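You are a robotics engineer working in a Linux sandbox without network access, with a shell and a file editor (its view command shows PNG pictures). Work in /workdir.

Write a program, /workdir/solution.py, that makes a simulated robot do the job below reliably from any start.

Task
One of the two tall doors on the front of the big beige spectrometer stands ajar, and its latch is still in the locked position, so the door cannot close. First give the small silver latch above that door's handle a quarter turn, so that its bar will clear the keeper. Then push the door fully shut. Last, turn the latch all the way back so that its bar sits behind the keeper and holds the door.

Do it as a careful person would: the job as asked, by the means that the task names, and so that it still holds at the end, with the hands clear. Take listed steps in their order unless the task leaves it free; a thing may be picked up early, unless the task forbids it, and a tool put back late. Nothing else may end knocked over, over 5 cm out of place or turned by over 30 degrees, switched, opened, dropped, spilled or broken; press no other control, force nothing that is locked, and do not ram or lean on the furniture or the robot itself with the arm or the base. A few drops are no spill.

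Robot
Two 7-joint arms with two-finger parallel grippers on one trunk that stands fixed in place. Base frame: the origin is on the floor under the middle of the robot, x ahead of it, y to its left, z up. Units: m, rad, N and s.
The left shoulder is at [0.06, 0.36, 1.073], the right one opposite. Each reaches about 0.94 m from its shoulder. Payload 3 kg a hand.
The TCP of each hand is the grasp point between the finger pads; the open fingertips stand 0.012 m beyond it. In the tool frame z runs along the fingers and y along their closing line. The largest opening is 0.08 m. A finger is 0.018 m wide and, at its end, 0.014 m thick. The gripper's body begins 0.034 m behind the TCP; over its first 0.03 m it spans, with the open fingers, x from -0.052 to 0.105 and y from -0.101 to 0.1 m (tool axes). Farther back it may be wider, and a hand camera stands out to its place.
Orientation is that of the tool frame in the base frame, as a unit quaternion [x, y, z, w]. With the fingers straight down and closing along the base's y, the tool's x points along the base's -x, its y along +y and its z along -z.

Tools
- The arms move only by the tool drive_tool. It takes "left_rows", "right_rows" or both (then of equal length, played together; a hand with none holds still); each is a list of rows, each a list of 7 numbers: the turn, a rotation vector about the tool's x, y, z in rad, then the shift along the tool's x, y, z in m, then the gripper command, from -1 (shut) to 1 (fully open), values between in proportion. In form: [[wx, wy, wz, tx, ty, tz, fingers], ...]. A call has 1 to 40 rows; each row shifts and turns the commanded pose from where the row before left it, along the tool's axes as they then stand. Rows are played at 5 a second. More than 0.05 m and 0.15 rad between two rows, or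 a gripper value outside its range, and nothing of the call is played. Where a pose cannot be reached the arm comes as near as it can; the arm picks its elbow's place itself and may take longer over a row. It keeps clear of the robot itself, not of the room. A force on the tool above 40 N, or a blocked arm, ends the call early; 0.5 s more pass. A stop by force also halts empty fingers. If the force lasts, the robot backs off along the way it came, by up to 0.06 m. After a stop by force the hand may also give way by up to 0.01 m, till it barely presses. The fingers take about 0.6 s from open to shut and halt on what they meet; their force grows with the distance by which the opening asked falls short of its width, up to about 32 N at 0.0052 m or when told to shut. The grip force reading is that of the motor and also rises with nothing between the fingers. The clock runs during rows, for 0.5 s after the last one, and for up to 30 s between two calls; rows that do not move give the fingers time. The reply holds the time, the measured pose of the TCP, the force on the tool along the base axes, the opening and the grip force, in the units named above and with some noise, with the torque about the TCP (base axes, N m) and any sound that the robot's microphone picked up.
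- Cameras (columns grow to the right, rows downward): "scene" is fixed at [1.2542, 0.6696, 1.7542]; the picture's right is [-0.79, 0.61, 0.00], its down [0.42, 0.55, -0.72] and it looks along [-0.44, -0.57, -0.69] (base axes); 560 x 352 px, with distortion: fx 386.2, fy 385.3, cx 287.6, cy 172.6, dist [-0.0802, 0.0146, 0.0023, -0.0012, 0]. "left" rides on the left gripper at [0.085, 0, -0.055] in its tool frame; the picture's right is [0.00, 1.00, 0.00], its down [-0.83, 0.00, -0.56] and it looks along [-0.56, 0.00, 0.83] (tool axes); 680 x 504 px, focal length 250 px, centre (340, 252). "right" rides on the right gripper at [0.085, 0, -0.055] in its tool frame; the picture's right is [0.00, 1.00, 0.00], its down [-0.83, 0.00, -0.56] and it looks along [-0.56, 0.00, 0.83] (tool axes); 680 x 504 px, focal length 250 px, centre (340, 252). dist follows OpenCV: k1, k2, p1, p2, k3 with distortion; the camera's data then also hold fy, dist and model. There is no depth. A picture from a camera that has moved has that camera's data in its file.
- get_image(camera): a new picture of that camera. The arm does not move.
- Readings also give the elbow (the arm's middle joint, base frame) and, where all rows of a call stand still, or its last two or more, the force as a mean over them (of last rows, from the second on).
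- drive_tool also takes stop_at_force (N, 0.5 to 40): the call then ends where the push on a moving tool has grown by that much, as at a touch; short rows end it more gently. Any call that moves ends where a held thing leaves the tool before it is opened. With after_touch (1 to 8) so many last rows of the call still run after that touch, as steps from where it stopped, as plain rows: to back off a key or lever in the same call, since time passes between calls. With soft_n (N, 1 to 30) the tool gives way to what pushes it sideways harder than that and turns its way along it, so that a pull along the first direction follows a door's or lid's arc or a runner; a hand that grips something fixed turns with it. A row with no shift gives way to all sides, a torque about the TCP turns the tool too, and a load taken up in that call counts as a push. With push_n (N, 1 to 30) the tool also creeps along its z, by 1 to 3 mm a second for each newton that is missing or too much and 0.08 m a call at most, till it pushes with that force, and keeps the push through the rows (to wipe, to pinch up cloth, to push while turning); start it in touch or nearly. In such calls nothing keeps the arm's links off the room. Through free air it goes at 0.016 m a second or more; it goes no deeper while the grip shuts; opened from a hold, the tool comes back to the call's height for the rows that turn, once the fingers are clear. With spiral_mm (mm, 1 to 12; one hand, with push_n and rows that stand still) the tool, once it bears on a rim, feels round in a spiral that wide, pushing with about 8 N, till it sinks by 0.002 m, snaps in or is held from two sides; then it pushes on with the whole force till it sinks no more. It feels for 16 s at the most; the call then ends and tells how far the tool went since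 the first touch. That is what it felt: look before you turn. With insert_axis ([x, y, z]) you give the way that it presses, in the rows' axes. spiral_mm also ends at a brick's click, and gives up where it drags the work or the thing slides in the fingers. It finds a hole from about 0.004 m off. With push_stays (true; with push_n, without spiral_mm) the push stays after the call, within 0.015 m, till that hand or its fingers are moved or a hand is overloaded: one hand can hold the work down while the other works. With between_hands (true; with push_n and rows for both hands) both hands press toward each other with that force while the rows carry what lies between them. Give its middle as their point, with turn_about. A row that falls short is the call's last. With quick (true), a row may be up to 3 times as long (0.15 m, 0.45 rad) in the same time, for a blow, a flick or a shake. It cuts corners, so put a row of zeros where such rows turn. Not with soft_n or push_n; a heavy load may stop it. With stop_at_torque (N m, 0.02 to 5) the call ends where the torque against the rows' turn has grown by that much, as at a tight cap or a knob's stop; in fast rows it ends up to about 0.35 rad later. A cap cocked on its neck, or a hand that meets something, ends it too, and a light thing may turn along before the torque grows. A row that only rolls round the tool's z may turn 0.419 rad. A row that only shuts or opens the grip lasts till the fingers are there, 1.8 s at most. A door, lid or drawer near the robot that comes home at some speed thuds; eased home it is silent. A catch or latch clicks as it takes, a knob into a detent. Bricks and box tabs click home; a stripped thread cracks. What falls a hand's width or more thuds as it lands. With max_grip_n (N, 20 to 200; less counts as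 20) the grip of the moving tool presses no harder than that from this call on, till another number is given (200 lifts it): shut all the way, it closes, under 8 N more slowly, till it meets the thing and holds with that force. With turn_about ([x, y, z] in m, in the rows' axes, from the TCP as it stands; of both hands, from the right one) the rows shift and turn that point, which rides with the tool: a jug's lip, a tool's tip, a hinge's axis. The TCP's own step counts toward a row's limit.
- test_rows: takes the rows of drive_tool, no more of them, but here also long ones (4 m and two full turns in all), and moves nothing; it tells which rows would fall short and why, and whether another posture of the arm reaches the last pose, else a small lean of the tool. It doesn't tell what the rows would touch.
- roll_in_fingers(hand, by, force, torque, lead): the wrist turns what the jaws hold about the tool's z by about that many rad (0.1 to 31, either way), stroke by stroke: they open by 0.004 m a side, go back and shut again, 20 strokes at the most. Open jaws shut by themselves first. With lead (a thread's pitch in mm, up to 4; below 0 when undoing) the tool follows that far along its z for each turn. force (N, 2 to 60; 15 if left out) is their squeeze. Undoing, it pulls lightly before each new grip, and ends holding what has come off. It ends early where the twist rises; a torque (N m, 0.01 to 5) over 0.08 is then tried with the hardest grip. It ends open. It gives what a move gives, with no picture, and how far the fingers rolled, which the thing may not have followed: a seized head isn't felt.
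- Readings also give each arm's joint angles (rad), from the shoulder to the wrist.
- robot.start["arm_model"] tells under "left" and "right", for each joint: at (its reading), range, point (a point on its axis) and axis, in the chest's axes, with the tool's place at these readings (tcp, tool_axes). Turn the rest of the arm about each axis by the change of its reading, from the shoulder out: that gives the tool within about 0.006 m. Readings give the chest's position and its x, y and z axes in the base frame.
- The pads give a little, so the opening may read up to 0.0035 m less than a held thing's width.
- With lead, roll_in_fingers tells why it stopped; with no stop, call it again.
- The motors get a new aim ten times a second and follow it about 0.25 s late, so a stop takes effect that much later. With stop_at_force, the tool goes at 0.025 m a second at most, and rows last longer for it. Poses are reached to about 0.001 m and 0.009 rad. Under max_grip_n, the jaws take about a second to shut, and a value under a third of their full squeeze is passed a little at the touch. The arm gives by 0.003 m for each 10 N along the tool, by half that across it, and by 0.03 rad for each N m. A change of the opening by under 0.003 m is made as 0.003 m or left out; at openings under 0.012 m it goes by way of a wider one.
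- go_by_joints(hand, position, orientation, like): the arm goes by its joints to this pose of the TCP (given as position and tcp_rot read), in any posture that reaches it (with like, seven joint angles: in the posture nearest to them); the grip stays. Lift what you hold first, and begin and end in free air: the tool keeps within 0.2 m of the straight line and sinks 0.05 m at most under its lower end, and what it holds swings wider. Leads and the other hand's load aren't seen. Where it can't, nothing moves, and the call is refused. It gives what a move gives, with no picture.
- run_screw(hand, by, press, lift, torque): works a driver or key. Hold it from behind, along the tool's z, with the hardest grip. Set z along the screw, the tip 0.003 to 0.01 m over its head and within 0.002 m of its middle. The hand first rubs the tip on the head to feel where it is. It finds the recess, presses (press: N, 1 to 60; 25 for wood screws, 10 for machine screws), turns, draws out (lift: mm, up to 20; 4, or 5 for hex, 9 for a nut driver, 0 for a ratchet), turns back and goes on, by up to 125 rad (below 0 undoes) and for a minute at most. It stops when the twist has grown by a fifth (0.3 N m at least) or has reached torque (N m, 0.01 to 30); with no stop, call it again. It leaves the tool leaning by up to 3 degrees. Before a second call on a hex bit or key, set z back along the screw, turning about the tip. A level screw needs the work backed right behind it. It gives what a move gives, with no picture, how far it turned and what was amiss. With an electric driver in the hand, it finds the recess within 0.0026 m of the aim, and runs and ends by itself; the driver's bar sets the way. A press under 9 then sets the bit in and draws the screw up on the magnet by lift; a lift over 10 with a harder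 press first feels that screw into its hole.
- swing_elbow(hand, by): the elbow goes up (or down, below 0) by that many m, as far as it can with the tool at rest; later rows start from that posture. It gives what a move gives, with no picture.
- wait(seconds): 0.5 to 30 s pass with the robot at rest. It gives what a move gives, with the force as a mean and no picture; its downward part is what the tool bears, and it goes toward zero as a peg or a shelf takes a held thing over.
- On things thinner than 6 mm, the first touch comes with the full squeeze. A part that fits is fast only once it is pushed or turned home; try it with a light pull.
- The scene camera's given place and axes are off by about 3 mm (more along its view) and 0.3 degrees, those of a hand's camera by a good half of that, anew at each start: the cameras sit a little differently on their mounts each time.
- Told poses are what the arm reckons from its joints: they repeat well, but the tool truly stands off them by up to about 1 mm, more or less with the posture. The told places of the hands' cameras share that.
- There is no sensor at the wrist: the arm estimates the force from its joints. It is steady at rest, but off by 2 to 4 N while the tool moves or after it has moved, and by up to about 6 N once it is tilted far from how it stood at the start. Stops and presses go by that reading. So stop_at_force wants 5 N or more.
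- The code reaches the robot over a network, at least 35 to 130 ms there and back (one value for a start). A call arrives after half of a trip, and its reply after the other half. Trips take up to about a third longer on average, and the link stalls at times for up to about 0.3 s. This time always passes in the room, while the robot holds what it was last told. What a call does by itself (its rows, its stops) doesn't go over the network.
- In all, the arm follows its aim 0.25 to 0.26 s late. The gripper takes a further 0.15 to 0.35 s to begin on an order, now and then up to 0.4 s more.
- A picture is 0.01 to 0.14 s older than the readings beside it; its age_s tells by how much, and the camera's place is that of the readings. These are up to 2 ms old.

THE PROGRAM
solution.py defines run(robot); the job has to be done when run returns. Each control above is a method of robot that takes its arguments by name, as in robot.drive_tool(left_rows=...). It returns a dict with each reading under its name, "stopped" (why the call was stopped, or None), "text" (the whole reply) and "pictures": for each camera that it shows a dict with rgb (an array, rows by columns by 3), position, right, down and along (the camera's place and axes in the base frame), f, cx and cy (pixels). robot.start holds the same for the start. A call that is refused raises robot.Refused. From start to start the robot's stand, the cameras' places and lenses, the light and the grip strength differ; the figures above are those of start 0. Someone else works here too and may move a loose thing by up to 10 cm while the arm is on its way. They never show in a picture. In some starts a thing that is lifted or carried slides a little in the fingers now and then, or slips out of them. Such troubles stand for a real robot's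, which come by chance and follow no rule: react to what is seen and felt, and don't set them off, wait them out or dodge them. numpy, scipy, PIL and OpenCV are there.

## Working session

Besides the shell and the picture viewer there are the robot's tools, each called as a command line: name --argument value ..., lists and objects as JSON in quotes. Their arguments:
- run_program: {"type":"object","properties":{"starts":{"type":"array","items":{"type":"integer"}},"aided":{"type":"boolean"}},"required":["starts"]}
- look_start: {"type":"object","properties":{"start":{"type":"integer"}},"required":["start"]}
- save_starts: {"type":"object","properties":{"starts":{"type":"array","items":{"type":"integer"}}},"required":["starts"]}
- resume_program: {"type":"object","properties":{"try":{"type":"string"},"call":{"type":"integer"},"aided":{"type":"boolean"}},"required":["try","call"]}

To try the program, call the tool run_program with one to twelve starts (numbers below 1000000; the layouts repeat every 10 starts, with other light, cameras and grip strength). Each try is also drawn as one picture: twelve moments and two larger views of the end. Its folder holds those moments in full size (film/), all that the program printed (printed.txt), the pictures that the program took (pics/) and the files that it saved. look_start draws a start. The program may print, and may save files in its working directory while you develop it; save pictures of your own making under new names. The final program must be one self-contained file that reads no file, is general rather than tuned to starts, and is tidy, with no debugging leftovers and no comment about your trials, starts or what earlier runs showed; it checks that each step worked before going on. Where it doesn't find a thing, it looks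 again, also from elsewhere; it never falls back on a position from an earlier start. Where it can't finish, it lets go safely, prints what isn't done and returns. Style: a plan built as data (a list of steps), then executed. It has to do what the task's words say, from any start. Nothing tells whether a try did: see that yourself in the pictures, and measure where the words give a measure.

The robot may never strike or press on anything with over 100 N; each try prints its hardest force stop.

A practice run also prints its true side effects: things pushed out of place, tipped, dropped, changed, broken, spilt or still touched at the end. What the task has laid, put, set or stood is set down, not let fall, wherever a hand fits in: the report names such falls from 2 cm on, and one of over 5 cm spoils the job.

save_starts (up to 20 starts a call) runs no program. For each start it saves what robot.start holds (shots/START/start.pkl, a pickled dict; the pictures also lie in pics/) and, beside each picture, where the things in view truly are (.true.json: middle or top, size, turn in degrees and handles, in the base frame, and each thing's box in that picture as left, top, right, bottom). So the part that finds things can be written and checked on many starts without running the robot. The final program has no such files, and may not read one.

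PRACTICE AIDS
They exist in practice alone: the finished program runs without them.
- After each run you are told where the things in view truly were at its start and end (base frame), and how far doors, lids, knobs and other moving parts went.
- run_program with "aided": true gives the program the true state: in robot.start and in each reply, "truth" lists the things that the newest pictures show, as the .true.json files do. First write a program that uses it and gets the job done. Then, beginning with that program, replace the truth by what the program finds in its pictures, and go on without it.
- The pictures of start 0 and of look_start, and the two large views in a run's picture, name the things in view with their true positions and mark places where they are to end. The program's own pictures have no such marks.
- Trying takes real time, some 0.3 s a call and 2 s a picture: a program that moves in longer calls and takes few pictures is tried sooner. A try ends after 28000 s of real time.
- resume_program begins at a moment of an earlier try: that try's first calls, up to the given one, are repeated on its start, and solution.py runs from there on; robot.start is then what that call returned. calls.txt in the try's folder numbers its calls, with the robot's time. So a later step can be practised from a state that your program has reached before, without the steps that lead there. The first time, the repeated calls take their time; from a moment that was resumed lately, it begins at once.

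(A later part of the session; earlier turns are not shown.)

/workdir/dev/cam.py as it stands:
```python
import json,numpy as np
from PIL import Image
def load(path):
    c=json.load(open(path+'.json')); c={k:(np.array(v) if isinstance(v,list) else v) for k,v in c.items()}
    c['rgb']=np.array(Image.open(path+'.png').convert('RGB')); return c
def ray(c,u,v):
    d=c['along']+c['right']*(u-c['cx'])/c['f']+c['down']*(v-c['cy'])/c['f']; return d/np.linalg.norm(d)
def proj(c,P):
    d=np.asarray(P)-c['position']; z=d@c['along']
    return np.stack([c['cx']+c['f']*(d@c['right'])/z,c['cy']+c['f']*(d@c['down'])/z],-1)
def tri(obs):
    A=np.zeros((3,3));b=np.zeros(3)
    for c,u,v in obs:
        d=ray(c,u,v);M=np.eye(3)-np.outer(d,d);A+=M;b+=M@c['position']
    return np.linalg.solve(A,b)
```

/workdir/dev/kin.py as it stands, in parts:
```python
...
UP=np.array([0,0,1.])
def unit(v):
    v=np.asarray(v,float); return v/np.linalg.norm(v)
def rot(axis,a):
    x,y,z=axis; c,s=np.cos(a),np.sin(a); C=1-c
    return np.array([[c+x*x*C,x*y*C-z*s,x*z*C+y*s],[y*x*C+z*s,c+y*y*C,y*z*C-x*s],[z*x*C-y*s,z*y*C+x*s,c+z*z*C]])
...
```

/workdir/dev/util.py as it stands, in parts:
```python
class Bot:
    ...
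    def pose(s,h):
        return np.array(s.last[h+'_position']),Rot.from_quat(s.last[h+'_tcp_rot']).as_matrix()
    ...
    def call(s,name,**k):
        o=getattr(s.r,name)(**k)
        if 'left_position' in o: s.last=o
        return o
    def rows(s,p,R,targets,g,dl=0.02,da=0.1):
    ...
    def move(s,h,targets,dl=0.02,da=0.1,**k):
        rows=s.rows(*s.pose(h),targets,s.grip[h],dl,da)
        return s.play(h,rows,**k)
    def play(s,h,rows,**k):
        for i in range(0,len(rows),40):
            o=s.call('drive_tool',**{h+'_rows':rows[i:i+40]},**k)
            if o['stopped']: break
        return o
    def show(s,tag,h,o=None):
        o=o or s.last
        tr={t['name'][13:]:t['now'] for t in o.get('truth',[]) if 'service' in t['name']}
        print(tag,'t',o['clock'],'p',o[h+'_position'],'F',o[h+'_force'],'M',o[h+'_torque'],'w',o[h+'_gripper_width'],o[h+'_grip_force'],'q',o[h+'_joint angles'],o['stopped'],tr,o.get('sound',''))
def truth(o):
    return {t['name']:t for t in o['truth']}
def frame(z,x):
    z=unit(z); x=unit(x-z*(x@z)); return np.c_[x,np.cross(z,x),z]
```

View /workdir/m.png

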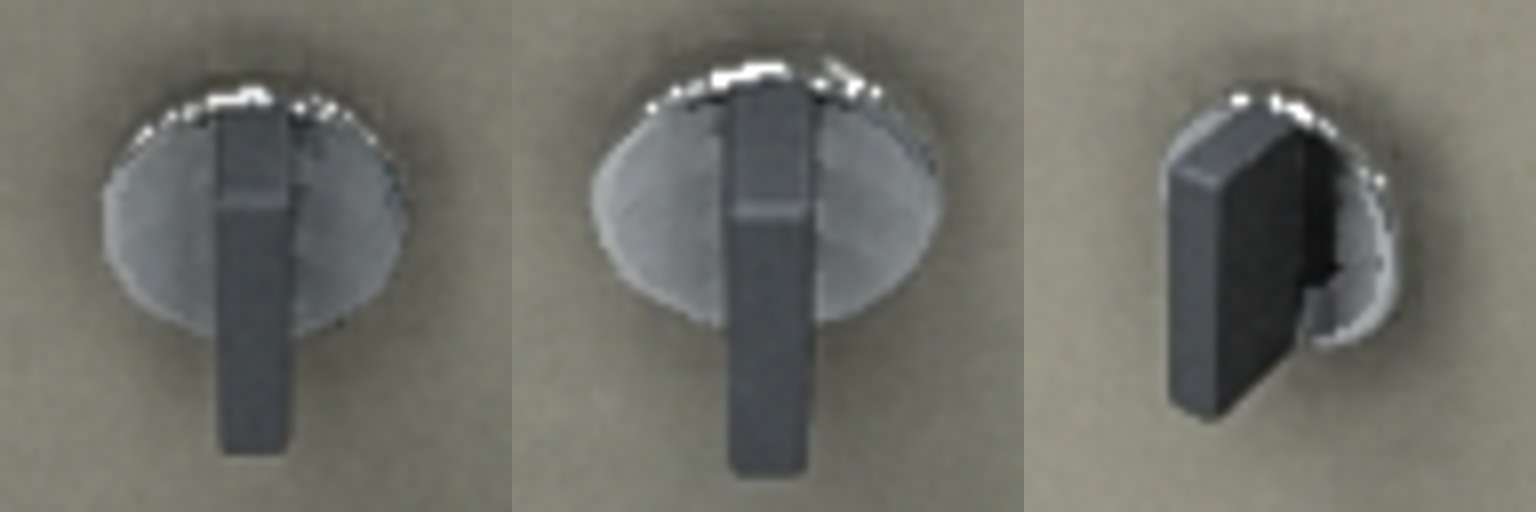

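```bash
cd /workdir/dev; cat > z.py <<'E'
from cam import *
np.set_printoptions(precision=4,suppress=True)
p='../runs/002_start8/pics/'
c3,c7,c9,c12=[load(p+n+'_left') for n in ('003','007','009','012')]
l=np.array([0.714,0.057,0.965]);n=np.array([-np.sin(np.radians(20)),np.cos(np.radians(20)),0]);s=np.cross([0,0,1],n)
def loc(P): return np.array([(P-l)@s,(P-l)@n,P[2]-l[2]])
def Z(k,x,y):
    u,v=[(339,272),(342,300),(355,254)][k]; return [c7,c9,c12][k],u-32+(x-512*k)/8,v-32+y/8
print('wing top front',loc(tri([Z(0,253,200),Z(1,772,210),Z(2,1196,176)])))
print('wing bot front',loc(tri([Z(0,255,456),Z(1,768,478),Z(2,1192,412)])))
def onplane(c,u,v,d):
    r=ray(c,u,v);t=((l+d*n-c['position'])@n)/(r@n);return loc(c['position']+t*r)
for a in [(0,103,215),(0,408,215),(1,591,200),(1,941,200)]: print('rosette side',onplane(*Z(*a),0.0))
for a in [(0,217,205),(0,291,205),(1,730,210),(1,812,210)]: print('wing side',onplane(*Z(*a),0.022))
print('wing back bottom',tri([Z(2,1302,340),Z(2,1302,340)]) if 0 else '')
print('top corner',loc(tri([(c3,484,121),(c7,1283-680,150),(c9,655,666-504)])))
print('handle top post',loc(tri([(c3,394,250),(c7,1103-680,334),(c9,433,866-504),(c12,1107-680,860-504)])))
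print('handle top bend',loc(tri([(c3,399,268),(c7,1117-680,378),(c9,450,918-504),(c12,1100-680,912-504)])))
for d in (0,-0.002,-0.004): print(d,onplane(*Z(2,1302,340),d),onplane(*Z(2,1302,130),d))
E
python3 z.py
```

```text
wing top front [0.0006 0.0155 0.0102]
wing bot front [ 0.0005  0.0159 -0.0111]
rosette side [-0.0105 -0.     -0.0026]
rosette side [ 0.0115 -0.     -0.0028]
rosette side [-0.0108  0.     -0.0039]
rosette side [ 0.0118 -0.     -0.004 ]
wing side [-0.0016  0.022   0.0149]
wing side [0.0027 0.022  0.0149]
wing side [-0.0015  0.022   0.0162]
wing side [0.0026 0.022  0.0162]
wing back bottom 
top corner [ 0.1188 -0.0024  0.0603]
handle top post [ 0.0584  0.0034 -0.0608]
handle top bend [ 0.0615  0.0305 -0.0674]
0 [ 0.001   0.     -0.0137] [ 0.0002 -0.      0.0061]
-0.002 [-0.0001 -0.002  -0.0154] [-0.0009 -0.002   0.0047]
-0.004 [-0.0012 -0.004  -0.0171] [-0.0021 -0.004   0.0034]
```

```bash
cd /workdir/dev; cat > e2.py <<'E'
def run(robot):
    b=Bot(robot); T=truth(robot.start)
    l=np.array(T['spectrometer service door latch']['pivot']); n=unit(T['spectrometer service door latch']['axis'])
    hg=np.array(T['spectrometer service door']['pivot'])
    h='left'
    def see(tag):
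        o=b.call('wait',seconds=0.5); im=robot.get_image(camera=h); o=dict(o); o['truth']=im['truth']; b.show(tag,h,o)
    R=frame(-n,UP)
    p0,R0=b.pose(h)
    o=b.move(h,[(l+0.2*n+[0,0,0.15],R0),(l+0.12*n,R)],dl=0.03,da=0.12); see('pre')
    o=b.play(h,[[0,0,np.pi/10,0,0,0,-0.2]]*10); b.grip[h]=-0.2; see('flip')
    R=frame(-n,-UP)
    b.move(h,[(l+0.04*n,R)]); see('near')
    b.move(h,[(l+0.017*n,R)],dl=0.004); see('at')
    b.grip[h]=-1
    b.play(h,[[0,0,0,0,0,0,-1]]*3,max_grip_n=20); see('grip')
    for k in range(6):
        o=b.play(h,[[0,0,-np.radians(5),0,0,0,-1]]*3); b.show('  mv',h); see('turn%d'%k)
    o=b.play(h,[[0,0,-np.radians(1),0,0,0,-1]]*8,stop_at_torque=0.3); print(o['text']); see('over')
    b.grip[h]=-0.1
    b.play(h,[[0,0,0,0,0,0,-0.1]]*3); see('open')
    R=frame(-n,-UP)@rot(UP,-np.pi/2)
    def arc(a,d):
        Rz=rot(UP,np.radians(25-a)); return hg+Rz@(l+d*n-hg),Rz@R
    b.move(h,[arc(25,0.017)],dl=0.004)
    for a0,a1 in ((25,20),(20,10),(10,4),(4,2),(2,1),(1,0.5),(0.5,0)):
        o=b.move(h,[arc(a,0.012) for a in np.linspace(a0,a1,9)[1:]]); b.show('  mv',h); see('arc%g'%a1)
    o=b.play(h,[[0,0,0,0,0,0.001,-0.1]]*10,stop_at_force=12); print(o['text']); see('press')
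    b.move(h,[arc(0,0.06)],dl=0.004); see('back'); b.call('wait',seconds=3); see('back')
    b.move(h,[arc(0,0.017)],dl=0.004); see('at')
    b.grip[h]=-1
    b.play(h,[[0,0,0,0,0,0,-1]]*3,max_grip_n=20); see('grip')
    for k in range(6):
        o=b.play(h,[[0,0,np.radians(5),0,0,0,-1]]*3); b.show('  mv',h); see('turn%d'%k)
    o=b.play(h,[[0,0,np.radians(1),0,0,0,-1]]*8,stop_at_torque=0.3); print(o['text']); see('over')
    b.grip[h]=-0.1
    b.play(h,[[0,0,0,0,0,0,-0.1]]*3); see('open')
    b.play(h,[[0,0,0,0,0,-0.01,-0.1]]*8); see('end')
E
cat kin.py util.py e2.py > ../solution.py
```

```text
(no output)
```

run_program --starts '[8]' --aided true

```text
start 8: the program ran to its end; ended at 106 s after 103 calls; force stops 0; side effects: none; picture: runs/003_start8/film.png
truly, at the start (base frame, m): spectrometer service door latch middle [0.717, 0.048, 0.971], turned to 0.0 degrees (shut 0.0, open 90.0); spectrometer service door middle [0.888, 0.11, 0.538], turned to 25.0 degrees (shut 0.0, open 80.0); spectrometer mains door latch middle [0.699, -0.261, 0.971], turned to 0.0 degrees (shut 0.0, open 90.0); red tool case left clip middle [0.873, -0.255, 1.34], turned to -0.0 degrees (shut 0.0, open 80.0)
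truly, at the end (base frame, m): spectrometer service door latch middle [0.834, -0.127, 0.971], turned to 0.0 degrees (shut 0.0, open 90.0); spectrometer service door middle [0.962, 0.001, 0.538], turned to 0.0 degrees (shut 0.0, open 80.0); spectrometer mains door latch middle [0.699, -0.261, 0.971], turned to 0.0 degrees (shut 0.0, open 90.0); spare fittings case right clip middle [0.944, -0.166, 1.321], turned to -0.0 degrees (shut 0.0, open 80.0); red tool case left clip middle [0.873, -0.255, 1.34], turned to -0.0 degrees (shut 0.0, open 80.0); spare fittings case left clip middle [1.012, -0.098, 1.321], turned to -0.0 degrees (shut 0.0, open 80.0); spare fittings case middle [1.022, -0.177, 1.312], turned -135.0 degrees
truly, parts that move: spectrometer service door latch turns from 0 (shut) to 90 (open) degrees: 0 at the start, 0 to 90 on the way, 0 at the end; spectrometer service door turns from 0 (shut) to 80 (open) degrees: 25 at the start, 0 to 25 on the way, 0 at the end; spectrometer mains door latch turns from 0 (shut) to 90 (open) degrees: 0 at the start, 0 to 0 on the way, 0 at the end; red tool case left clip turns from 0 (shut) to 80 (open) degrees: -0 at the start, -0 to -0 on the way, -0 at the end; spare fittings case right clip turns from 0 (shut) to 80 (open) degrees: -0 at the start, -0 to -0 on the way, -0 at the end; spare fittings case left clip turns from 0 (shut) to 80 (open) degrees: -0 at the start, -0 to -0 on the way, -0 at the end; spare fittings case lid turns from 0 (shut) to 115 (open) degrees: -0 at the start, -0 to -0 on the way, -0 at the end
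 
turn3 t 92.4 p [0.8152, -0.1073, 0.9645] F [-7.8, 0.1, 2.7] M [0.31, 0.57, 0.38] w 0.005 20.0 q [0.503, 0.99, 0.045, 1.134, 2.672, 0.597, -2.251] None {'service door latch': 30.5, 'service door': 0.0} 
  mv t 93.6 p [0.8153, -0.1073, 0.9644] F [-8.4, 1.0, 3.2] M [0.29, 0.52, 0.5] w 0.005 20.1 q [0.55, 0.988, -0.03, 1.141, 2.697, 0.614, -2.477] None {'service door latch': 15.4, 'service door': 0.0} 
turn4 t 94.7 p [0.8153, -0.1073, 0.9644] F [-8.2, 0.9, 3.2] M [0.28, 0.55, 0.49] w 0.005 20.4 q [0.55, 0.988, -0.028, 1.14, 2.697, 0.614, -2.475] None {'service door latch': 15.4, 'service door': 0.0} 
  mv t 96.0 p [0.8153, -0.1073, 0.9644] F [-8.8, 0.0, 2.5] M [0.32, 0.53, 0.72] w 0.005 21.0 q [0.597, 0.99, -0.103, 1.147, 2.716, 0.632, -2.695] None {'service door latch': 0.4, 'service door': 0.0} 
turn5 t 97.1 p [0.8153, -0.1073, 0.9644] F [-8.9, 0.1, 2.4] M [0.32, 0.56, 0.65] w 0.005 20.0 q [0.597, 0.99, -0.103, 1.147, 2.714, 0.632, -2.695] None {'service door latch': 0.4, 'service door': 0.0} 
clock: 98.3
left_position: [0.8153, -0.1073, 0.9645]
left_tcp_rot: [0.271, 0.652, -0.271, 0.654]
left_force: [-8.3, -0.3, 2.3]
left_torque: [0.33, 0.66, 0.46]
left_gripper_width: 0.005
left_grip_force: 20.2
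left_joint angles: [0.599, 0.99, -0.105, 1.147, 2.719, 0.63, -2.704]
left_elbow: [0.32, 0.1931, 1.1779]
right_position: [0.4873, -0.1689, 1.187]
right_tcp_rot: [0.0, 1.0, 0.0, 0.001]
right_force: [-0.5, 0.1, -0.1]
right_torque: [-0.23, 0.0, 0.05]
right_gripper_width: 0.0799
right_grip_force: 0.0
right_joint angles: [0.22, -0.3, 0.175, 2.091, 0.052, 1.346, 0.375]
right_elbow: [0.041, -0.349, 1.3987]
left joints allow a turn about the tool's z of: [1.047, -5.934]
chest position: [-0.0001, -0.0001, 1.073]
chest axes: [[1.0, 0.0, 0.0], [0.0, 1.0, 0.0], [0.0, 0.0, 1.0]]
stopped in row 3 (left hand): the torque grew by the amount asked; the commanded pose is now the measured one
over t 99.3 p [0.8153, -0.1073, 0.9645] F [-8.3, -0.1, 2.5] M [0.36, 0.78, 0.41] w 0.005 20.7 q [0.599, 0.99, -0.105, 1.147, 2.719, 0.63, -2.704] None {'service door latch': -0.0, 'service door': 0.0} 
open t 102.1 p [0.8153, -0.1073, 0.9645] F [-8.2, -0.1, 2.3] M [0.3, 0.54, 0.4] w 0.036 0.0 q [0.599, 0.99, -0.105, 1.147, 2.719, 0.63, -2.704] None {'service door latch': 0.0, 'service door': 0.0} 
end t 105.4 p [0.7587, -0.0508, 0.9644] F [-7.8, -0.6, 2.6] M [0.22, 0.63, 0.6] w 0.036 0.2 q [0.574, 0.724, -0.105, 1.623, 2.747, 0.838, -2.798] None {'service door latch': 0.0, 'service door': 0.0}
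```

```bash
cd /workdir; grep -E "^(pre|flip|near|at|grip|turn|over|open|arc|press|back|stopped|  mv|sound|.*heard)" runs/003_start8/printed.txt | sed -e 's/ q \[[^]]*\]//' -e "s/'service door latch'/L/; s/'service door'/D/" | head -48; grep -i -E "sound|click|thud" runs/003_start8/printed.txt
```

```text
pre t 6.8 p [0.6737, 0.17, 0.9651] F [-7.1, -1.4, 2.6] M [0.65, 0.54, 0.69] w 0.0799 0.1 None {L: 0.0, D: 25.0} 
flip t 10.6 p [0.6734, 0.1698, 0.9652] F [-5.8, -1.7, 2.0] M [0.39, 0.52, 0.64] w 0.0319 0.0 None {L: 0.0, D: 25.0} 
near t 13.1 p [0.7003, 0.0946, 0.9652] F [-5.8, 0.2, 2.6] M [0.37, 0.54, 0.48] w 0.0319 0.1 None {L: 0.0, D: 25.0} 
at t 16.1 p [0.708, 0.0734, 0.965] F [-5.5, -0.4, 2.6] M [0.45, 0.46, 0.63] w 0.0319 0.0 None {L: 0.0, D: 25.0} 
grip t 20.3 p [0.7082, 0.0735, 0.965] F [-5.7, -0.5, 2.4] M [0.43, 0.41, 0.73] w 0.005 20.2 None {L: 0.0, D: 24.9} 
  mv t 21.5 p [0.7082, 0.0735, 0.965] F [-6.3, -1.4, 3.8] M [0.58, 0.35, 0.77] w 0.005 19.9 None {L: 14.9, D: 25.0} 
turn0 t 22.6 p [0.7082, 0.0735, 0.965] F [-6.3, -1.1, 3.9] M [0.58, 0.38, 0.8] w 0.005 20.7 None {L: 14.9, D: 25.0} 
  mv t 23.9 p [0.7083, 0.0734, 0.965] F [-5.4, -0.2, 1.5] M [0.25, 0.23, 0.63] w 0.005 20.3 None {L: 30.2, D: 24.9} 
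turn1 t 24.9 p [0.7083, 0.0734, 0.965] F [-5.7, -0.5, 1.5] M [0.21, 0.19, 0.65] w 0.005 20.4 None {L: 30.1, D: 24.9} 
  mv t 26.3 p [0.7083, 0.0735, 0.965] F [-6.7, -1.3, 2.6] M [0.52, 0.46, 0.69] w 0.005 20.3 None {L: 45.0, D: 24.9} 
turn2 t 27.4 p [0.7083, 0.0735, 0.965] F [-6.5, -1.3, 2.5] M [0.58, 0.51, 0.69] w 0.005 20.3 None {L: 45.0, D: 24.9} 
  mv t 28.6 p [0.7083, 0.0734, 0.9649] F [-6.8, 0.0, 2.3] M [0.42, 0.33, 0.74] w 0.005 20.3 None {L: 59.9, D: 24.9} 
turn3 t 29.7 p [0.7083, 0.0734, 0.9649] F [-6.9, 0.0, 2.0] M [0.4, 0.34, 0.76] w 0.005 20.1 None {L: 59.9, D: 24.9} 
  mv t 31.0 p [0.7084, 0.0734, 0.9649] F [-6.3, -1.1, 3.2] M [0.51, 0.59, 0.49] w 0.005 19.6 None {L: 75.2, D: 24.9} 
turn4 t 32.0 p [0.7084, 0.0734, 0.9649] F [-6.4, -1.0, 3.3] M [0.54, 0.61, 0.45] w 0.005 19.8 None {L: 75.1, D: 24.9} 
  mv t 33.3 p [0.7084, 0.0734, 0.9649] F [-6.2, -0.9, 1.9] M [0.36, 0.39, 0.69] w 0.005 19.7 None {L: 90.0, D: 24.9} 
turn5 t 34.4 p [0.7084, 0.0734, 0.9649] F [-6.4, -0.9, 1.9] M [0.36, 0.43, 0.72] w 0.005 20.1 None {L: 90.0, D: 24.9} 
stopped in row 3 (left hand): the torque grew by the amount asked; the commanded pose is now the measured one
over t 36.5 p [0.7084, 0.0734, 0.9649] F [-6.1, -0.6, 1.4] M [0.41, 0.33, 0.65] w 0.005 20.5 None {L: 90.0, D: 24.9} 
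open t 39.3 p [0.7084, 0.0734, 0.9649] F [-6.0, -0.7, 1.3] M [0.34, 0.45, 0.68] w 0.036 0.1 None {L: 89.9, D: 24.9} 
  mv t 42.3 p [0.7249, 0.0282, 0.9644] F [-6.3, 0.5, 1.7] M [0.47, 0.48, 0.45] w 0.036 0.0 None {L: 89.9, D: 19.8} 
arc20 t 43.4 p [0.7249, 0.0284, 0.9646] F [-6.4, 0.4, 1.7] M [0.47, 0.48, 0.45] w 0.036 0.0 None {L: 89.9, D: 19.8} 
  mv t 45.6 p [0.7657, -0.0451, 0.9648] F [-6.4, 0.7, 3.2] M [0.5, 0.61, 0.41] w 0.036 0.1 None {L: 90.0, D: 9.4} 
arc10 t 46.7 p [0.7654, -0.0461, 0.965] F [-6.7, 0.7, 3.4] M [0.52, 0.65, 0.46] w 0.036 0.0 None {L: 90.0, D: 9.3} 
  mv t 49.0 p [0.7972, -0.0862, 0.9651] F [-8.0, -0.2, 3.0] M [0.32, 0.56, 0.82] w 0.036 0.0 None {L: 90.0, D: 3.8} 
arc4 t 50.0 p [0.797, -0.0861, 0.9651] F [-8.1, -0.1, 3.1] M [0.32, 0.55, 0.82] w 0.036 0.0 None {L: 90.0, D: 3.8} 
  mv t 52.3 p [0.807, -0.0986, 0.9645] F [-8.1, 0.2, 3.0] M [0.54, 0.51, 0.64] w 0.036 0.1 None {L: 90.0, D: 0.0} 
arc2 t 53.4 p [0.8071, -0.0984, 0.9647] F [-8.1, 0.2, 3.0] M [0.54, 0.52, 0.65] w 0.036 0.1 None {L: 90.0, D: 0.0} 
  mv t 55.6 p [0.8135, -0.1057, 0.9656] F [-7.7, 0.4, 2.9] M [0.44, 0.54, 0.39] w 0.036 0.2 None {L: 90.0, D: 0.0} 
arc1 t 56.7 p [0.8136, -0.1056, 0.9658] F [-7.6, 0.4, 3.0] M [0.45, 0.55, 0.38] w 0.036 0.1 None {L: 90.0, D: 0.0} 
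  mv t 59.0 p [0.8151, -0.1086, 0.9645] F [-8.0, 0.7, 3.1] M [0.49, 0.45, 0.37] w 0.036 0.0 None {L: 90.0, D: 0.0} 
arc0.5 t 60.0 p [0.8152, -0.1085, 0.9648] F [-8.0, 0.6, 3.1] M [0.49, 0.45, 0.38] w 0.036 0.1 None {L: 90.0, D: 0.0} 
  mv t 62.3 p [0.819, -0.1107, 0.9654] F [-8.5, 1.9, 2.6] M [0.33, 0.36, 0.41] w 0.036 0.2 None {L: 90.0, D: -0.0} 
arc0 t 63.4 p [0.819, -0.1107, 0.9653] F [-7.9, 1.9, 2.8] M [0.38, 0.38, 0.4] w 0.036 0.0 None {L: 90.0, D: -0.0} 
stopped in row 5 (left hand): the force on the tool changed by as much as was asked; the commanded pose now lies on the row's line, as far along as the tool got
press t 66.0 p [0.819, -0.1106, 0.9653] F [-7.2, 0.2, 2.6] M [0.37, 0.44, 0.39] w 0.036 0.0 None {L: 90.0, D: -0.0} 
back t 70.1 p [0.7844, -0.0779, 0.9652] F [-7.4, -0.6, 2.9] M [0.36, 0.57, 0.65] w 0.036 0.1 None {L: 90.0, D: -0.0} 
back t 74.9 p [0.7844, -0.0779, 0.9651] F [-7.4, -0.6, 2.9] M [0.36, 0.58, 0.65] w 0.036 0.0 None {L: 90.0, D: -0.0} 
at t 78.8 p [0.8152, -0.1075, 0.9649] F [-8.5, 0.3, 2.6] M [0.22, 0.5, 0.61] w 0.036 0.0 None {L: 90.0, D: -0.0} 
grip t 83.0 p [0.8151, -0.1075, 0.9646] F [-8.6, 0.5, 2.6] M [0.32, 0.49, 0.8] w 0.005 20.3 None {L: 90.0, D: 0.0} 
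  mv t 84.3 p [0.8151, -0.1075, 0.9646] F [-8.8, 0.5, 3.4] M [0.52, 0.58, 0.69] w 0.005 20.3 None {L: 75.3, D: 0.0} 
turn0 t 85.4 p [0.8151, -0.1075, 0.9646] F [-8.2, 0.9, 3.3] M [0.56, 0.66, 0.33] w 0.005 20.3 None {L: 75.4, D: 0.0} 
  mv t 86.6 p [0.8151, -0.1074, 0.9645] F [-8.1, 0.4, 3.3] M [0.41, 0.58, 0.32] w 0.005 20.5 None {L: 60.2, D: 0.0} 
turn1 t 87.7 p [0.8152, -0.1074, 0.9645] F [-8.6, 0.1, 3.1] M [0.33, 0.43, 0.67] w 0.005 20.6 None {L: 60.2, D: 0.0} 
  mv t 89.0 p [0.8151, -0.1074, 0.9645] F [-7.8, 0.8, 2.2] M [0.23, 0.69, 0.65] w 0.005 20.2 None {L: 45.1, D: 0.0} 
turn2 t 90.0 p [0.8151, -0.1074, 0.9645] F [-7.7, 0.9, 2.1] M [0.23, 0.68, 0.64] w 0.005 20.6 None {L: 45.1, D: 0.0} 
  mv t 91.3 p [0.8152, -0.1073, 0.9644] F [-7.7, 0.3, 2.7] M [0.28, 0.5, 0.44] w 0.005 19.4 None {L: 30.4, D: 0.0} 
turn3 t 92.4 p [0.8152, -0.1073, 0.9645] F [-7.8, 0.1, 2.7] M [0.31, 0.57, 0.38] w 0.005 20.0 None {L: 30.5, D: 0.0} 
```

View /workdir/runs/003_start8/film.png

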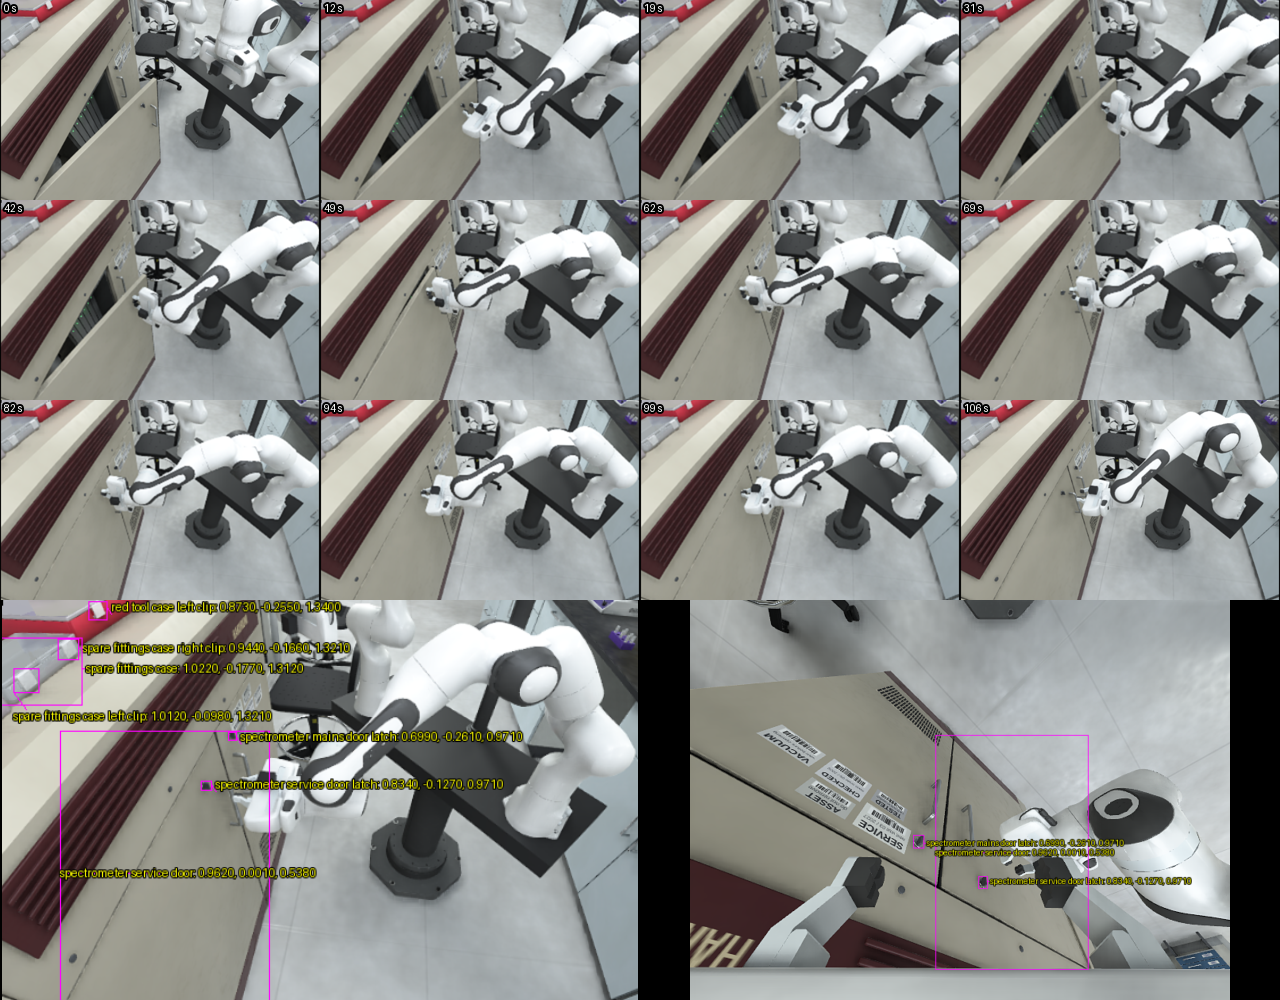

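save_starts --starts '[1020,2031,3042,4053,5064,6075,7086,8097,9108,10119,512345,623455,734565,845675,956785,167890,278901,389012,490128,501239]'

```text
shots/1020: start.pkl, pics/000_scene.true.json, pics/000_right.true.json, pics/000_left.true.json
shots/2031: start.pkl, pics/000_scene.true.json, pics/000_right.true.json, pics/000_left.true.json
shots/3042: start.pkl, pics/000_scene.true.json, pics/000_right.true.json, pics/000_left.true.json
shots/4053: start.pkl, pics/000_scene.true.json, pics/000_right.true.json, pics/000_left.true.json
shots/5064: start.pkl, pics/000_scene.true.json, pics/000_right.true.json, pics/000_left.true.json
shots/6075: start.pkl, pics/000_scene.true.json, pics/000_right.true.json, pics/000_left.true.json
shots/7086: start.pkl, pics/000_scene.true.json, pics/000_right.true.json, pics/000_left.true.json
shots/8097: start.pkl, pics/000_scene.true.json, pics/000_right.true.json, pics/000_left.true.json
shots/9108: start.pkl, pics/000_scene.true.json, pics/000_right.true.json, pics/000_left.true.json
shots/10119: start.pkl, pics/000_scene.true.json, pics/000_right.true.json, pics/000_left.true.json
shots/512345: start.pkl, pics/000_scene.true.json, pics/000_right.true.json, pics/000_left.true.json
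shots/623455: start.pkl, pics/000_scene.true.json, pics/000_right.true.json, pics/000_left.true.json
shots/734565: start.pkl, pics/000_scene.true.json, pics/000_right.true.json, pics/000_left.true.json
shots/845675: start.pkl, pics/000_scene.true.json, pics/000_right.true.json, pics/000_left.true.json
shots/956785: start.pkl, pics/000_scene.true.json, pics/000_right.true.json, pics/000_left.true.json
shots/167890: start.pkl, pics/000_scene.true.json, pics/000_right.true.json, pics/000_left.true.json
shots/278901: start.pkl, pics/000_scene.true.json, pics/000_right.true.json, pics/000_left.true.json
shots/389012: start.pkl, pics/000_scene.true.json, pics/000_right.true.json, pics/000_left.true.json
shots/490128: start.pkl, pics/000_scene.true.json, pics/000_right.true.json, pics/000_left.true.json
shots/501239: start.pkl, pics/000_scene.true.json, pics/000_right.true.json, pics/000_left.true.json
```

save_starts --starts '[20,21,22,23,24,25,26,27,28,29,30,31,32,33,34,35,36,37,38,39]'

```text
shots/20: start.pkl, pics/000_scene.true.json, pics/000_right.true.json, pics/000_left.true.json
shots/21: start.pkl, pics/000_scene.true.json, pics/000_right.true.json, pics/000_left.true.json
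shots/22: start.pkl, pics/000_scene.true.json, pics/000_right.true.json, pics/000_left.true.json
shots/23: start.pkl, pics/000_scene.true.json, pics/000_right.true.json, pics/000_left.true.json
shots/24: start.pkl, pics/000_scene.true.json, pics/000_right.true.json, pics/000_left.true.json
shots/25: start.pkl, pics/000_scene.true.json, pics/000_right.true.json, pics/000_left.true.json
shots/26: start.pkl, pics/000_scene.true.json, pics/000_right.true.json, pics/000_left.true.json
shots/27: start.pkl, pics/000_scene.true.json, pics/000_right.true.json, pics/000_left.true.json
shots/28: start.pkl, pics/000_scene.true.json, pics/000_right.true.json, pics/000_left.true.json
shots/29: start.pkl, pics/000_scene.true.json, pics/000_right.true.json, pics/000_left.true.json
shots/30: start.pkl, pics/000_scene.true.json, pics/000_right.true.json, pics/000_left.true.json
shots/31: start.pkl, pics/000_scene.true.json, pics/000_right.true.json, pics/000_left.true.json
shots/32: start.pkl, pics/000_scene.true.json, pics/000_right.true.json, pics/000_left.true.json
shots/33: start.pkl, pics/000_scene.true.json, pics/000_right.true.json, pics/000_left.true.json
shots/34: start.pkl, pics/000_scene.true.json, pics/000_right.true.json, pics/000_left.true.json
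shots/35: start.pkl, pics/000_scene.true.json, pics/000_right.true.json, pics/000_left.true.json
shots/36: start.pkl, pics/000_scene.true.json, pics/000_right.true.json, pics/000_left.true.json
shots/37: start.pkl, pics/000_scene.true.json, pics/000_right.true.json, pics/000_left.true.json
shots/38: start.pkl, pics/000_scene.true.json, pics/000_right.true.json, pics/000_left.true.json
shots/39: start.pkl, pics/000_scene.true.json, pics/000_right.true.json, pics/000_left.true.json
```

```bash
cd /workdir/dev; cat > data.py <<'E'
import pickle,json,os,numpy as np
def starts(): return sorted(int(d) for d in os.listdir('/workdir/shots'))
def get(i):
    s=pickle.load(open(f'/workdir/shots/{i}/start.pkl','rb')); T={}
    for c in ['scene','left','right']:
        for t in json.load(open(f'/workdir/shots/{i}/pics/000_{c}.true.json'))['things']: T[t['name']]=t
    return s,T
E
cat > z.py <<'E'
from data import *
from scipy.spatial.transform import Rotation as Rot
np.set_printoptions(precision=3,suppress=True,linewidth=160)
import collections
D=collections.defaultdict(list)
for i in starts():
    s,T=get(i); d=T['spectrometer service door']
    D['layout'].append((i%10,round(d['pivot'][0],2),round(d['pivot'][1],2),d['now']))
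    for h in ('left','right'):
        c=s['pictures'][h]; R=Rot.from_quat(s[h+'_tcp_rot']).as_matrix()
        D['hand'].append([c['f'],c['cx'],c['cy'],*c['rgb'].shape[:2],*(R.T@(c['position']-s[h+'_position'])),*(R.T@c['along']),*(R.T@c['right']),c['rgb'].mean()])
        D['keys'].append(tuple(sorted(c)))
        D[h+str(i%10==5)].append(s[h+'_position'])
    c=s['pictures']['scene']; D['sc'].append((c.get('model'),c['rgb'].shape)); D['scf'].append([c['f'],*c.get('dist',[0]*5)])
print(sorted(set(D['layout']))); print(set(D['keys'])); print(set(D['sc']))
for k in ('hand','scf','leftFalse','rightFalse','leftTrue','rightTrue'):
    a=np.array(D[k]); print(k,a.min(0),a.max(0),sep='\n')
E
python3 z.py
```

```text
[(0, 1.28, 0.19, 25.0), (1, 1.21, 0.26, 25.0), (2, 1.24, 0.22, 25.0), (3, 1.28, 0.19, 25.0), (4, 1.21, 0.26, 25.0), (5, 0.67, 0.99, 25.0), (6, 1.28, 0.19, 25.0), (7, 1.21, 0.26, 25.0), (8, 1.17, 0.22, 25.0), (9, 1.28, 0.19, 25.0)]
{('age_s', 'along', 'cx', 'cy', 'down', 'f', 'position', 'rgb', 'right')}
{('radial', (352, 560, 3))}
hand
[249.5   340.    252.    504.    680.      0.084  -0.001  -0.056  -0.565  -0.002   0.825  -0.003   1.     -0.002  95.241]
[249.5   340.    252.    504.    680.      0.086   0.001  -0.055  -0.56    0.002   0.829   0.003   1.      0.003 197.715]
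scf
[254.7    -0.08    0.015   0.002  -0.001   0.   ]
[441.3    -0.08    0.015   0.002  -0.001   0.   ]
leftFalse
[0.455 0.153 1.097]
[0.664 0.325 1.205]
rightFalse
[ 0.438 -0.311  1.1  ]
[ 0.651 -0.155  1.202]
leftTrue
[0.192 0.463 1.097]
[0.448 0.759 1.203]
rightTrue
[0.332 0.007 1.106]
[0.59  0.1   1.204]
```

```bash
cd /workdir/dev; cat >> data.py <<'E'
def true_pose(T):
    h=T['spectrometer service door']['pivot']; n=T['spectrometer service door latch']['axis']
    yaw=np.radians(round((np.degrees(np.arctan2(n[1],n[0]))+25)/5)*5)
    return np.array([h[0],h[1],yaw,np.radians(25)])
def project(c,P):
    d=P-c['position']; z=d@c['along']; zz=np.maximum(z,1e-3)
    x=d@c['right']/zz; y=d@c['down']/zz; ok=z>0.02
    if 'dist' in c:
        k1,k2,p1,p2,k3=c['dist']; r=x*x+y*y; g=1+r*(k1+r*(k2+r*k3)); ok&=r<2
        x,y=x*g+2*p1*x*y+p2*(r+2*x*x),y*g+p1*(r+2*y*y)+2*p2*x*y
    return c['cx']+c['f']*x,c['cy']+c.get('fy',c['f'])*y,ok
E
cat > z.py <<'E'
from data import *
import cv2,warnings
warnings.simplefilter('ignore')
from PIL import Image,ImageDraw
def rect(cams,door,s0,s1,z0,z1,res=0.002):
    S,Z=np.meshgrid(np.arange(s0,s1,res),np.arange(z1,z0,-res)); L=[]
    for i in starts()[:40]:
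        s,T=get(i); x,y,yaw,a=true_pose(T); yaw-=a*door
        n=np.array([np.cos(yaw),np.sin(yaw),0]); sd=np.cross([0,0,1],n)
        P=np.array([x,y,0])+S[...,None]*sd+Z[...,None]*np.array([0,0,1.])
        for cn in cams:
            c=s['pictures'][cn]; u,v,ok=project(c,P)
            ok&=(u>0)&(v>0)&(u<c['rgb'].shape[1])&(v<(c['rgb'].shape[0] if cn=='scene' else 320))
            im=cv2.remap(c['rgb'],(u-.5).astype('f4'),(v-.5).astype('f4'),cv2.INTER_LINEAR).astype('f2'); im[~ok]=np.nan; L.append(im)
    L=np.array(L); o=np.nansum(L.astype('f4'),0)/np.maximum(1,np.isfinite(L).sum(0))
    im=Image.fromarray(o.astype('u1')); d=ImageDraw.Draw(im)
    for s_ in np.arange(np.ceil(s0*10)/10,s1,0.1):
        X=(s_-s0)/res; d.line([X,0,X,8],fill='red'); d.text((X-8,10),'%.1f'%s_,fill='red')
    for z_ in np.arange(0,z1,0.1):
        Y=(z1-z_)/res; d.line([0,Y,8,Y],fill='red'); d.text((10,Y-5),'%.1f'%z_,fill='red')
    return np.array(im)
a=rect(['right'],0,0.4,1.3,-0.05,1.35); b=rect(['left'],1,-0.1,0.7,-0.05,1.35); c=rect(['scene'],0,-0.4,1.3,-0.05,1.35)
Image.fromarray(np.hstack([b,a,c])).save('../m.png')
E
python3 z.py
```

```text
(no output)
```

View /workdir/m.png

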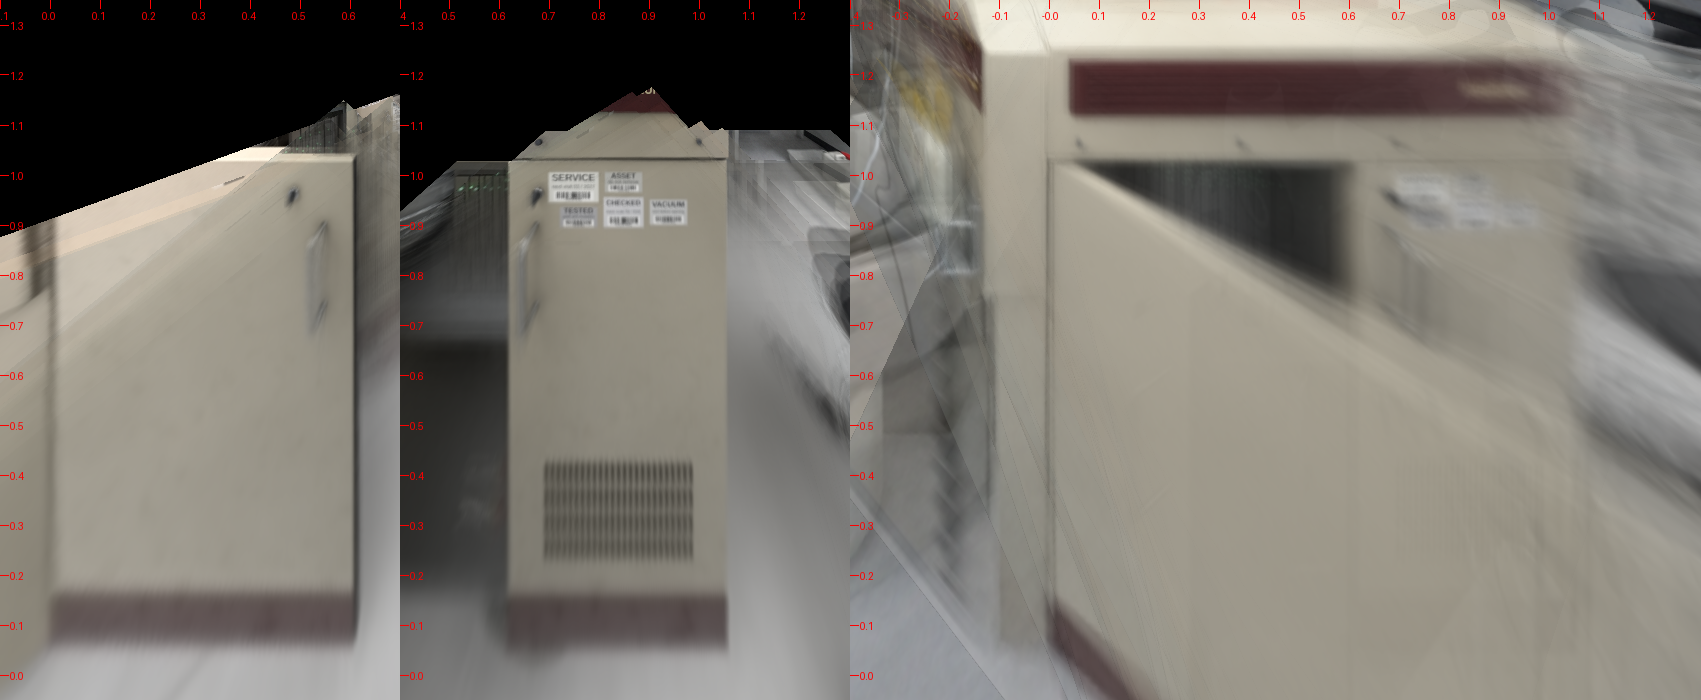

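```bash
cd /workdir/dev; cat > e3.py <<'E'
def run(robot):
    b=Bot(robot); T=truth(robot.start)
    l=np.array(T['spectrometer service door latch']['pivot']); n=unit(T['spectrometer service door latch']['axis'])
    hg=np.array(T['spectrometer service door']['pivot'])
    def P(a,d,roll,lean):
        Rz=rot(UP,np.radians(25-a)); n1=Rz@n; L=hg+Rz@(l-hg); m=rot(UP,np.radians(lean))@n1
        return L+0.011*n1+(d-0.011)*m, frame(-m,UP)@rot(UP,np.radians(roll))
    first=True
    for lean in (0,3,5,7,10):
        h='right'
        tg=[P(10,0.12,0,25),P(10,0.07,-90,20),P(10,0.012,-90,15),P(5,0.012,-90,10),P(0,0.010,-90,lean),P(0,0.07,-90,lean),P(0,0.016,-90,lean),P(0,0.016,-45,lean),P(0,0.016,0,lean),P(0,0.07,0,lean)]
        o=robot.test_rows(**{h+'_rows':b.rows(*b.pose(h),tg,1,9,9)})
        print(lean,{k:v for k,v in o.items() if k!='truth'} if first else o['text']); first=False
    h='left'
    tg=[P(25,0.12,0,0),P(25,0.07,90,0),P(25,0.07,180,0),P(25,0.016,180,0),P(25,0.016,90,0)]+[P(a,0.012,90,0) for a in range(24,-1,-2)]
    o=robot.test_rows(**{h+'_rows':b.rows(*b.pose(h),tg,1,9,9)}); print(o['text'])
    tg=[P(25,0.12,0,0),P(25,0.016,0,0),P(25,0.016,-45,0),P(25,0.016,-90,0)]
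    o=robot.test_rows(**{h+'_rows':b.rows(*b.pose(h),tg,1,9,9)}); print(o['text'])
E
cat kin.py util.py e3.py > ../solution.py
```

```text
(no output)
```

run_program --starts '[0]' --aided true

```text
start 0: the program ran to its end; ended at 1 s after 7 calls; force stops 0; side effects: none; picture: runs/006_start0/film.png
truly, at the start (base frame, m): spectrometer service door latch middle [0.823, 0.013, 0.971], turned to 0.0 degrees (shut 0.0, open 90.0); spectrometer service door middle [0.994, 0.075, 0.538], turned to 25.0 degrees (shut 0.0, open 80.0); spectrometer mains door latch middle [0.805, -0.296, 0.971], turned to 0.0 degrees (shut 0.0, open 90.0); red tool case right clip middle [0.829, -0.42, 1.34], turned to -0.0 degrees (shut 0.0, open 80.0)
truly, at the end (base frame, m): spectrometer service door latch middle [0.823, 0.013, 0.971], turned to 0.0 degrees (shut 0.0, open 90.0); spectrometer service door middle [0.994, 0.075, 0.538], turned to 25.0 degrees (shut 0.0, open 80.0); spectrometer mains door latch middle [0.805, -0.296, 0.971], turned to 0.0 degrees (shut 0.0, open 90.0); red tool case right clip middle [0.829, -0.42, 1.34], turned to -0.0 degrees (shut 0.0, open 80.0)
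truly, parts that move: spectrometer service door latch turns from 0 (shut) to 90 (open) degrees: 0 at the start, 0 to 0 on the way, 0 at the end; spectrometer service door turns from 0 (shut) to 80 (open) degrees: 25 at the start, 25 to 25 on the way, 25 at the end; spectrometer mains door latch turns from 0 (shut) to 90 (open) degrees: 0 at the start, 0 to 0 on the way, 0 at the end; red tool case right clip turns from 0 (shut) to 80 (open) degrees: -0 at the start, -0 to -0 on the way, -0 at the end
0 {'stopped': None, 'text': 'right hand would fall short: row 5, 7, 8, 9 (row 5: the arm is stretched; short by 0.018 m and 0.035 rad; another posture of the arm reaches the last pose)', 'right hand would fall short': 'row 5, 7, 8, 9 (row 5: the arm is stretched; short by 0.018 m and 0.035 rad; another posture of the arm reaches the last pose)', 'pictures': {}}
3 every row is in reach
5 every row is in reach
7 every row is in reach
10 every row is in reach
left hand would fall short: row 14, 15, 16, 17, 18 (row 14: the arm is stretched; short by 0.004 m and 0.017 rad; no clear posture reaches the last pose from here)
left hand would fall short: row 4 (row 4: joint 7 at its end (1 is at the shoulder); short by 0.001 m and 0.227 rad; another posture of the arm reaches the last pose)
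```

```bash
cd /workdir/dev; cat > z.py <<'E'
from data import *
import cv2
np.set_printoptions(precision=2,suppress=True,linewidth=160)
UP=np.array([0,0,1.])
def feat(rgb):
    L=np.log(cv2.GaussianBlur(rgb.astype('f4'),(0,0),1.2)+4)
    return np.dstack([L[...,0]-L[...,2],L[...,0]-L[...,1],L.mean(2)])
import collections
S=collections.defaultdict(list)
for i in starts():
    s,T=get(i); x,y,yaw,a=true_pose(T)
    for cn,c in s['pictures'].items():
        F=feat(c['rgb']); H,W=F.shape[:2]
        G=F[:300].reshape(-1,3) if cn!='scene' else F.reshape(-1,3)
        br=G[G[:,2]>np.median(G[:,2])-0.3]
        lo=br[br[:,0]<np.percentile(br[:,0],30)]
        ref=np.median(lo,0); ref[2]=np.median(br[:,2])
        def samp(name,door,s0,s1,z0,z1,off=0):
            yw=yaw-a*door; n=np.array([np.cos(yw),np.sin(yw),0]); sd=np.cross(UP,n)
            ss,zz=np.meshgrid(np.linspace(s0,s1,8),np.linspace(z0,z1,8))
            P=np.array([x,y,0])+ss.reshape(-1,1)*sd+zz.reshape(-1,1)*UP+off*n
            u,v,ok=project(c,P); ok&=(u>0)&(u<W-1)&(v>0)&(v<(H-1 if cn=='scene' else 310))
            if ok.sum()>20:
                front=(c['position']-[x,y,0])@n>0
                S[cn,name+('' if front else '_back')].append(np.median(F[v[ok].astype(int),u[ok].astype(int)],0)-ref)
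        samp('door',1,.1,.5,.3,.9); samp('kick',1,.1,.55,.1,.12); 
        if cn=='right': samp('mains',0,.7,1,.5,.85); samp('mkick',0,.7,1,.1,.12); samp('open',0,.45,.6,.2,1.0)
        if cn=='scene': samp('band',0,.1,.8,1.14,1.2); samp('panel',0,.1,.8,1.06,1.1)
        samp('floor',0,-.2,.4,0,0,0.45)
        S[cn,'ref'].append(ref)
for k in sorted(S):
    a=np.array(S[k]); print(k,len(a),a.min(0),np.median(a,0),a.max(0))
E
python3 z.py
```

```text
('left', 'door') 60 [ 0.09  0.03 -0.35] [ 0.12  0.03 -0.23] [ 0.16  0.08 -0.04]
('left', 'floor') 60 [-0.01 -0.01  0.06] [0.01 0.   0.09] [0.01 0.01 0.17]
('left', 'kick') 60 [ 0.03  0.03 -0.99] [ 0.13  0.11 -0.7 ] [ 0.23  0.24 -0.25]
('left', 'ref') 60 [-0.15 -0.08  4.91] [0.01 0.   5.26] [0.14 0.1  5.49]
('right', 'door_back') 60 [ 0.01 -0.01 -1.25] [ 0.15  0.04 -0.81] [ 0.18  0.06 -0.66]
('right', 'floor') 57 [-0.  -0.   0.1] [0.01 0.   0.22] [0.02 0.01 0.39]
('right', 'kick_back') 60 [-0.01 -0.01 -0.97] [ 0.09  0.03 -0.62] [ 0.12  0.05 -0.47]
('right', 'mains') 60 [ 0.1   0.03 -0.43] [ 0.13  0.04 -0.22] [ 0.16  0.05 -0.02]
('right', 'mkick') 60 [ 0.06  0.06 -1.16] [ 0.13  0.12 -0.73] [ 0.17  0.18 -0.35]
('right', 'open') 60 [ 0.01 -0.01 -1.34] [ 0.04  0.01 -1.1 ] [ 0.08  0.02 -0.91]
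('right', 'ref') 60 [-0.15 -0.1   4.72] [-0.   -0.    5.15] [0.12 0.05 5.39]
('scene', 'band') 60 [ 0.24  0.24 -1.52] [ 0.43  0.45 -1.23] [ 0.53  0.56 -0.61]
('scene', 'door') 60 [ 0.09  0.03 -0.21] [ 0.13  0.04 -0.11] [ 0.2   0.07 -0.04]
('scene', 'floor') 9 [0.01 0.   0.1 ] [0.02 0.01 0.16] [0.04 0.02 0.26]
('scene', 'kick') 59 [ 0.09  0.06 -0.97] [ 0.18  0.17 -0.73] [ 0.36  0.33 -0.42]
('scene', 'panel') 60 [ 0.12  0.03 -0.27] [ 0.15  0.04 -0.18] [ 0.18  0.06 -0.01]
('scene', 'ref') 60 [-0.19 -0.12  4.82] [-0.01 -0.    5.18] [0.22 0.13 5.33]
```

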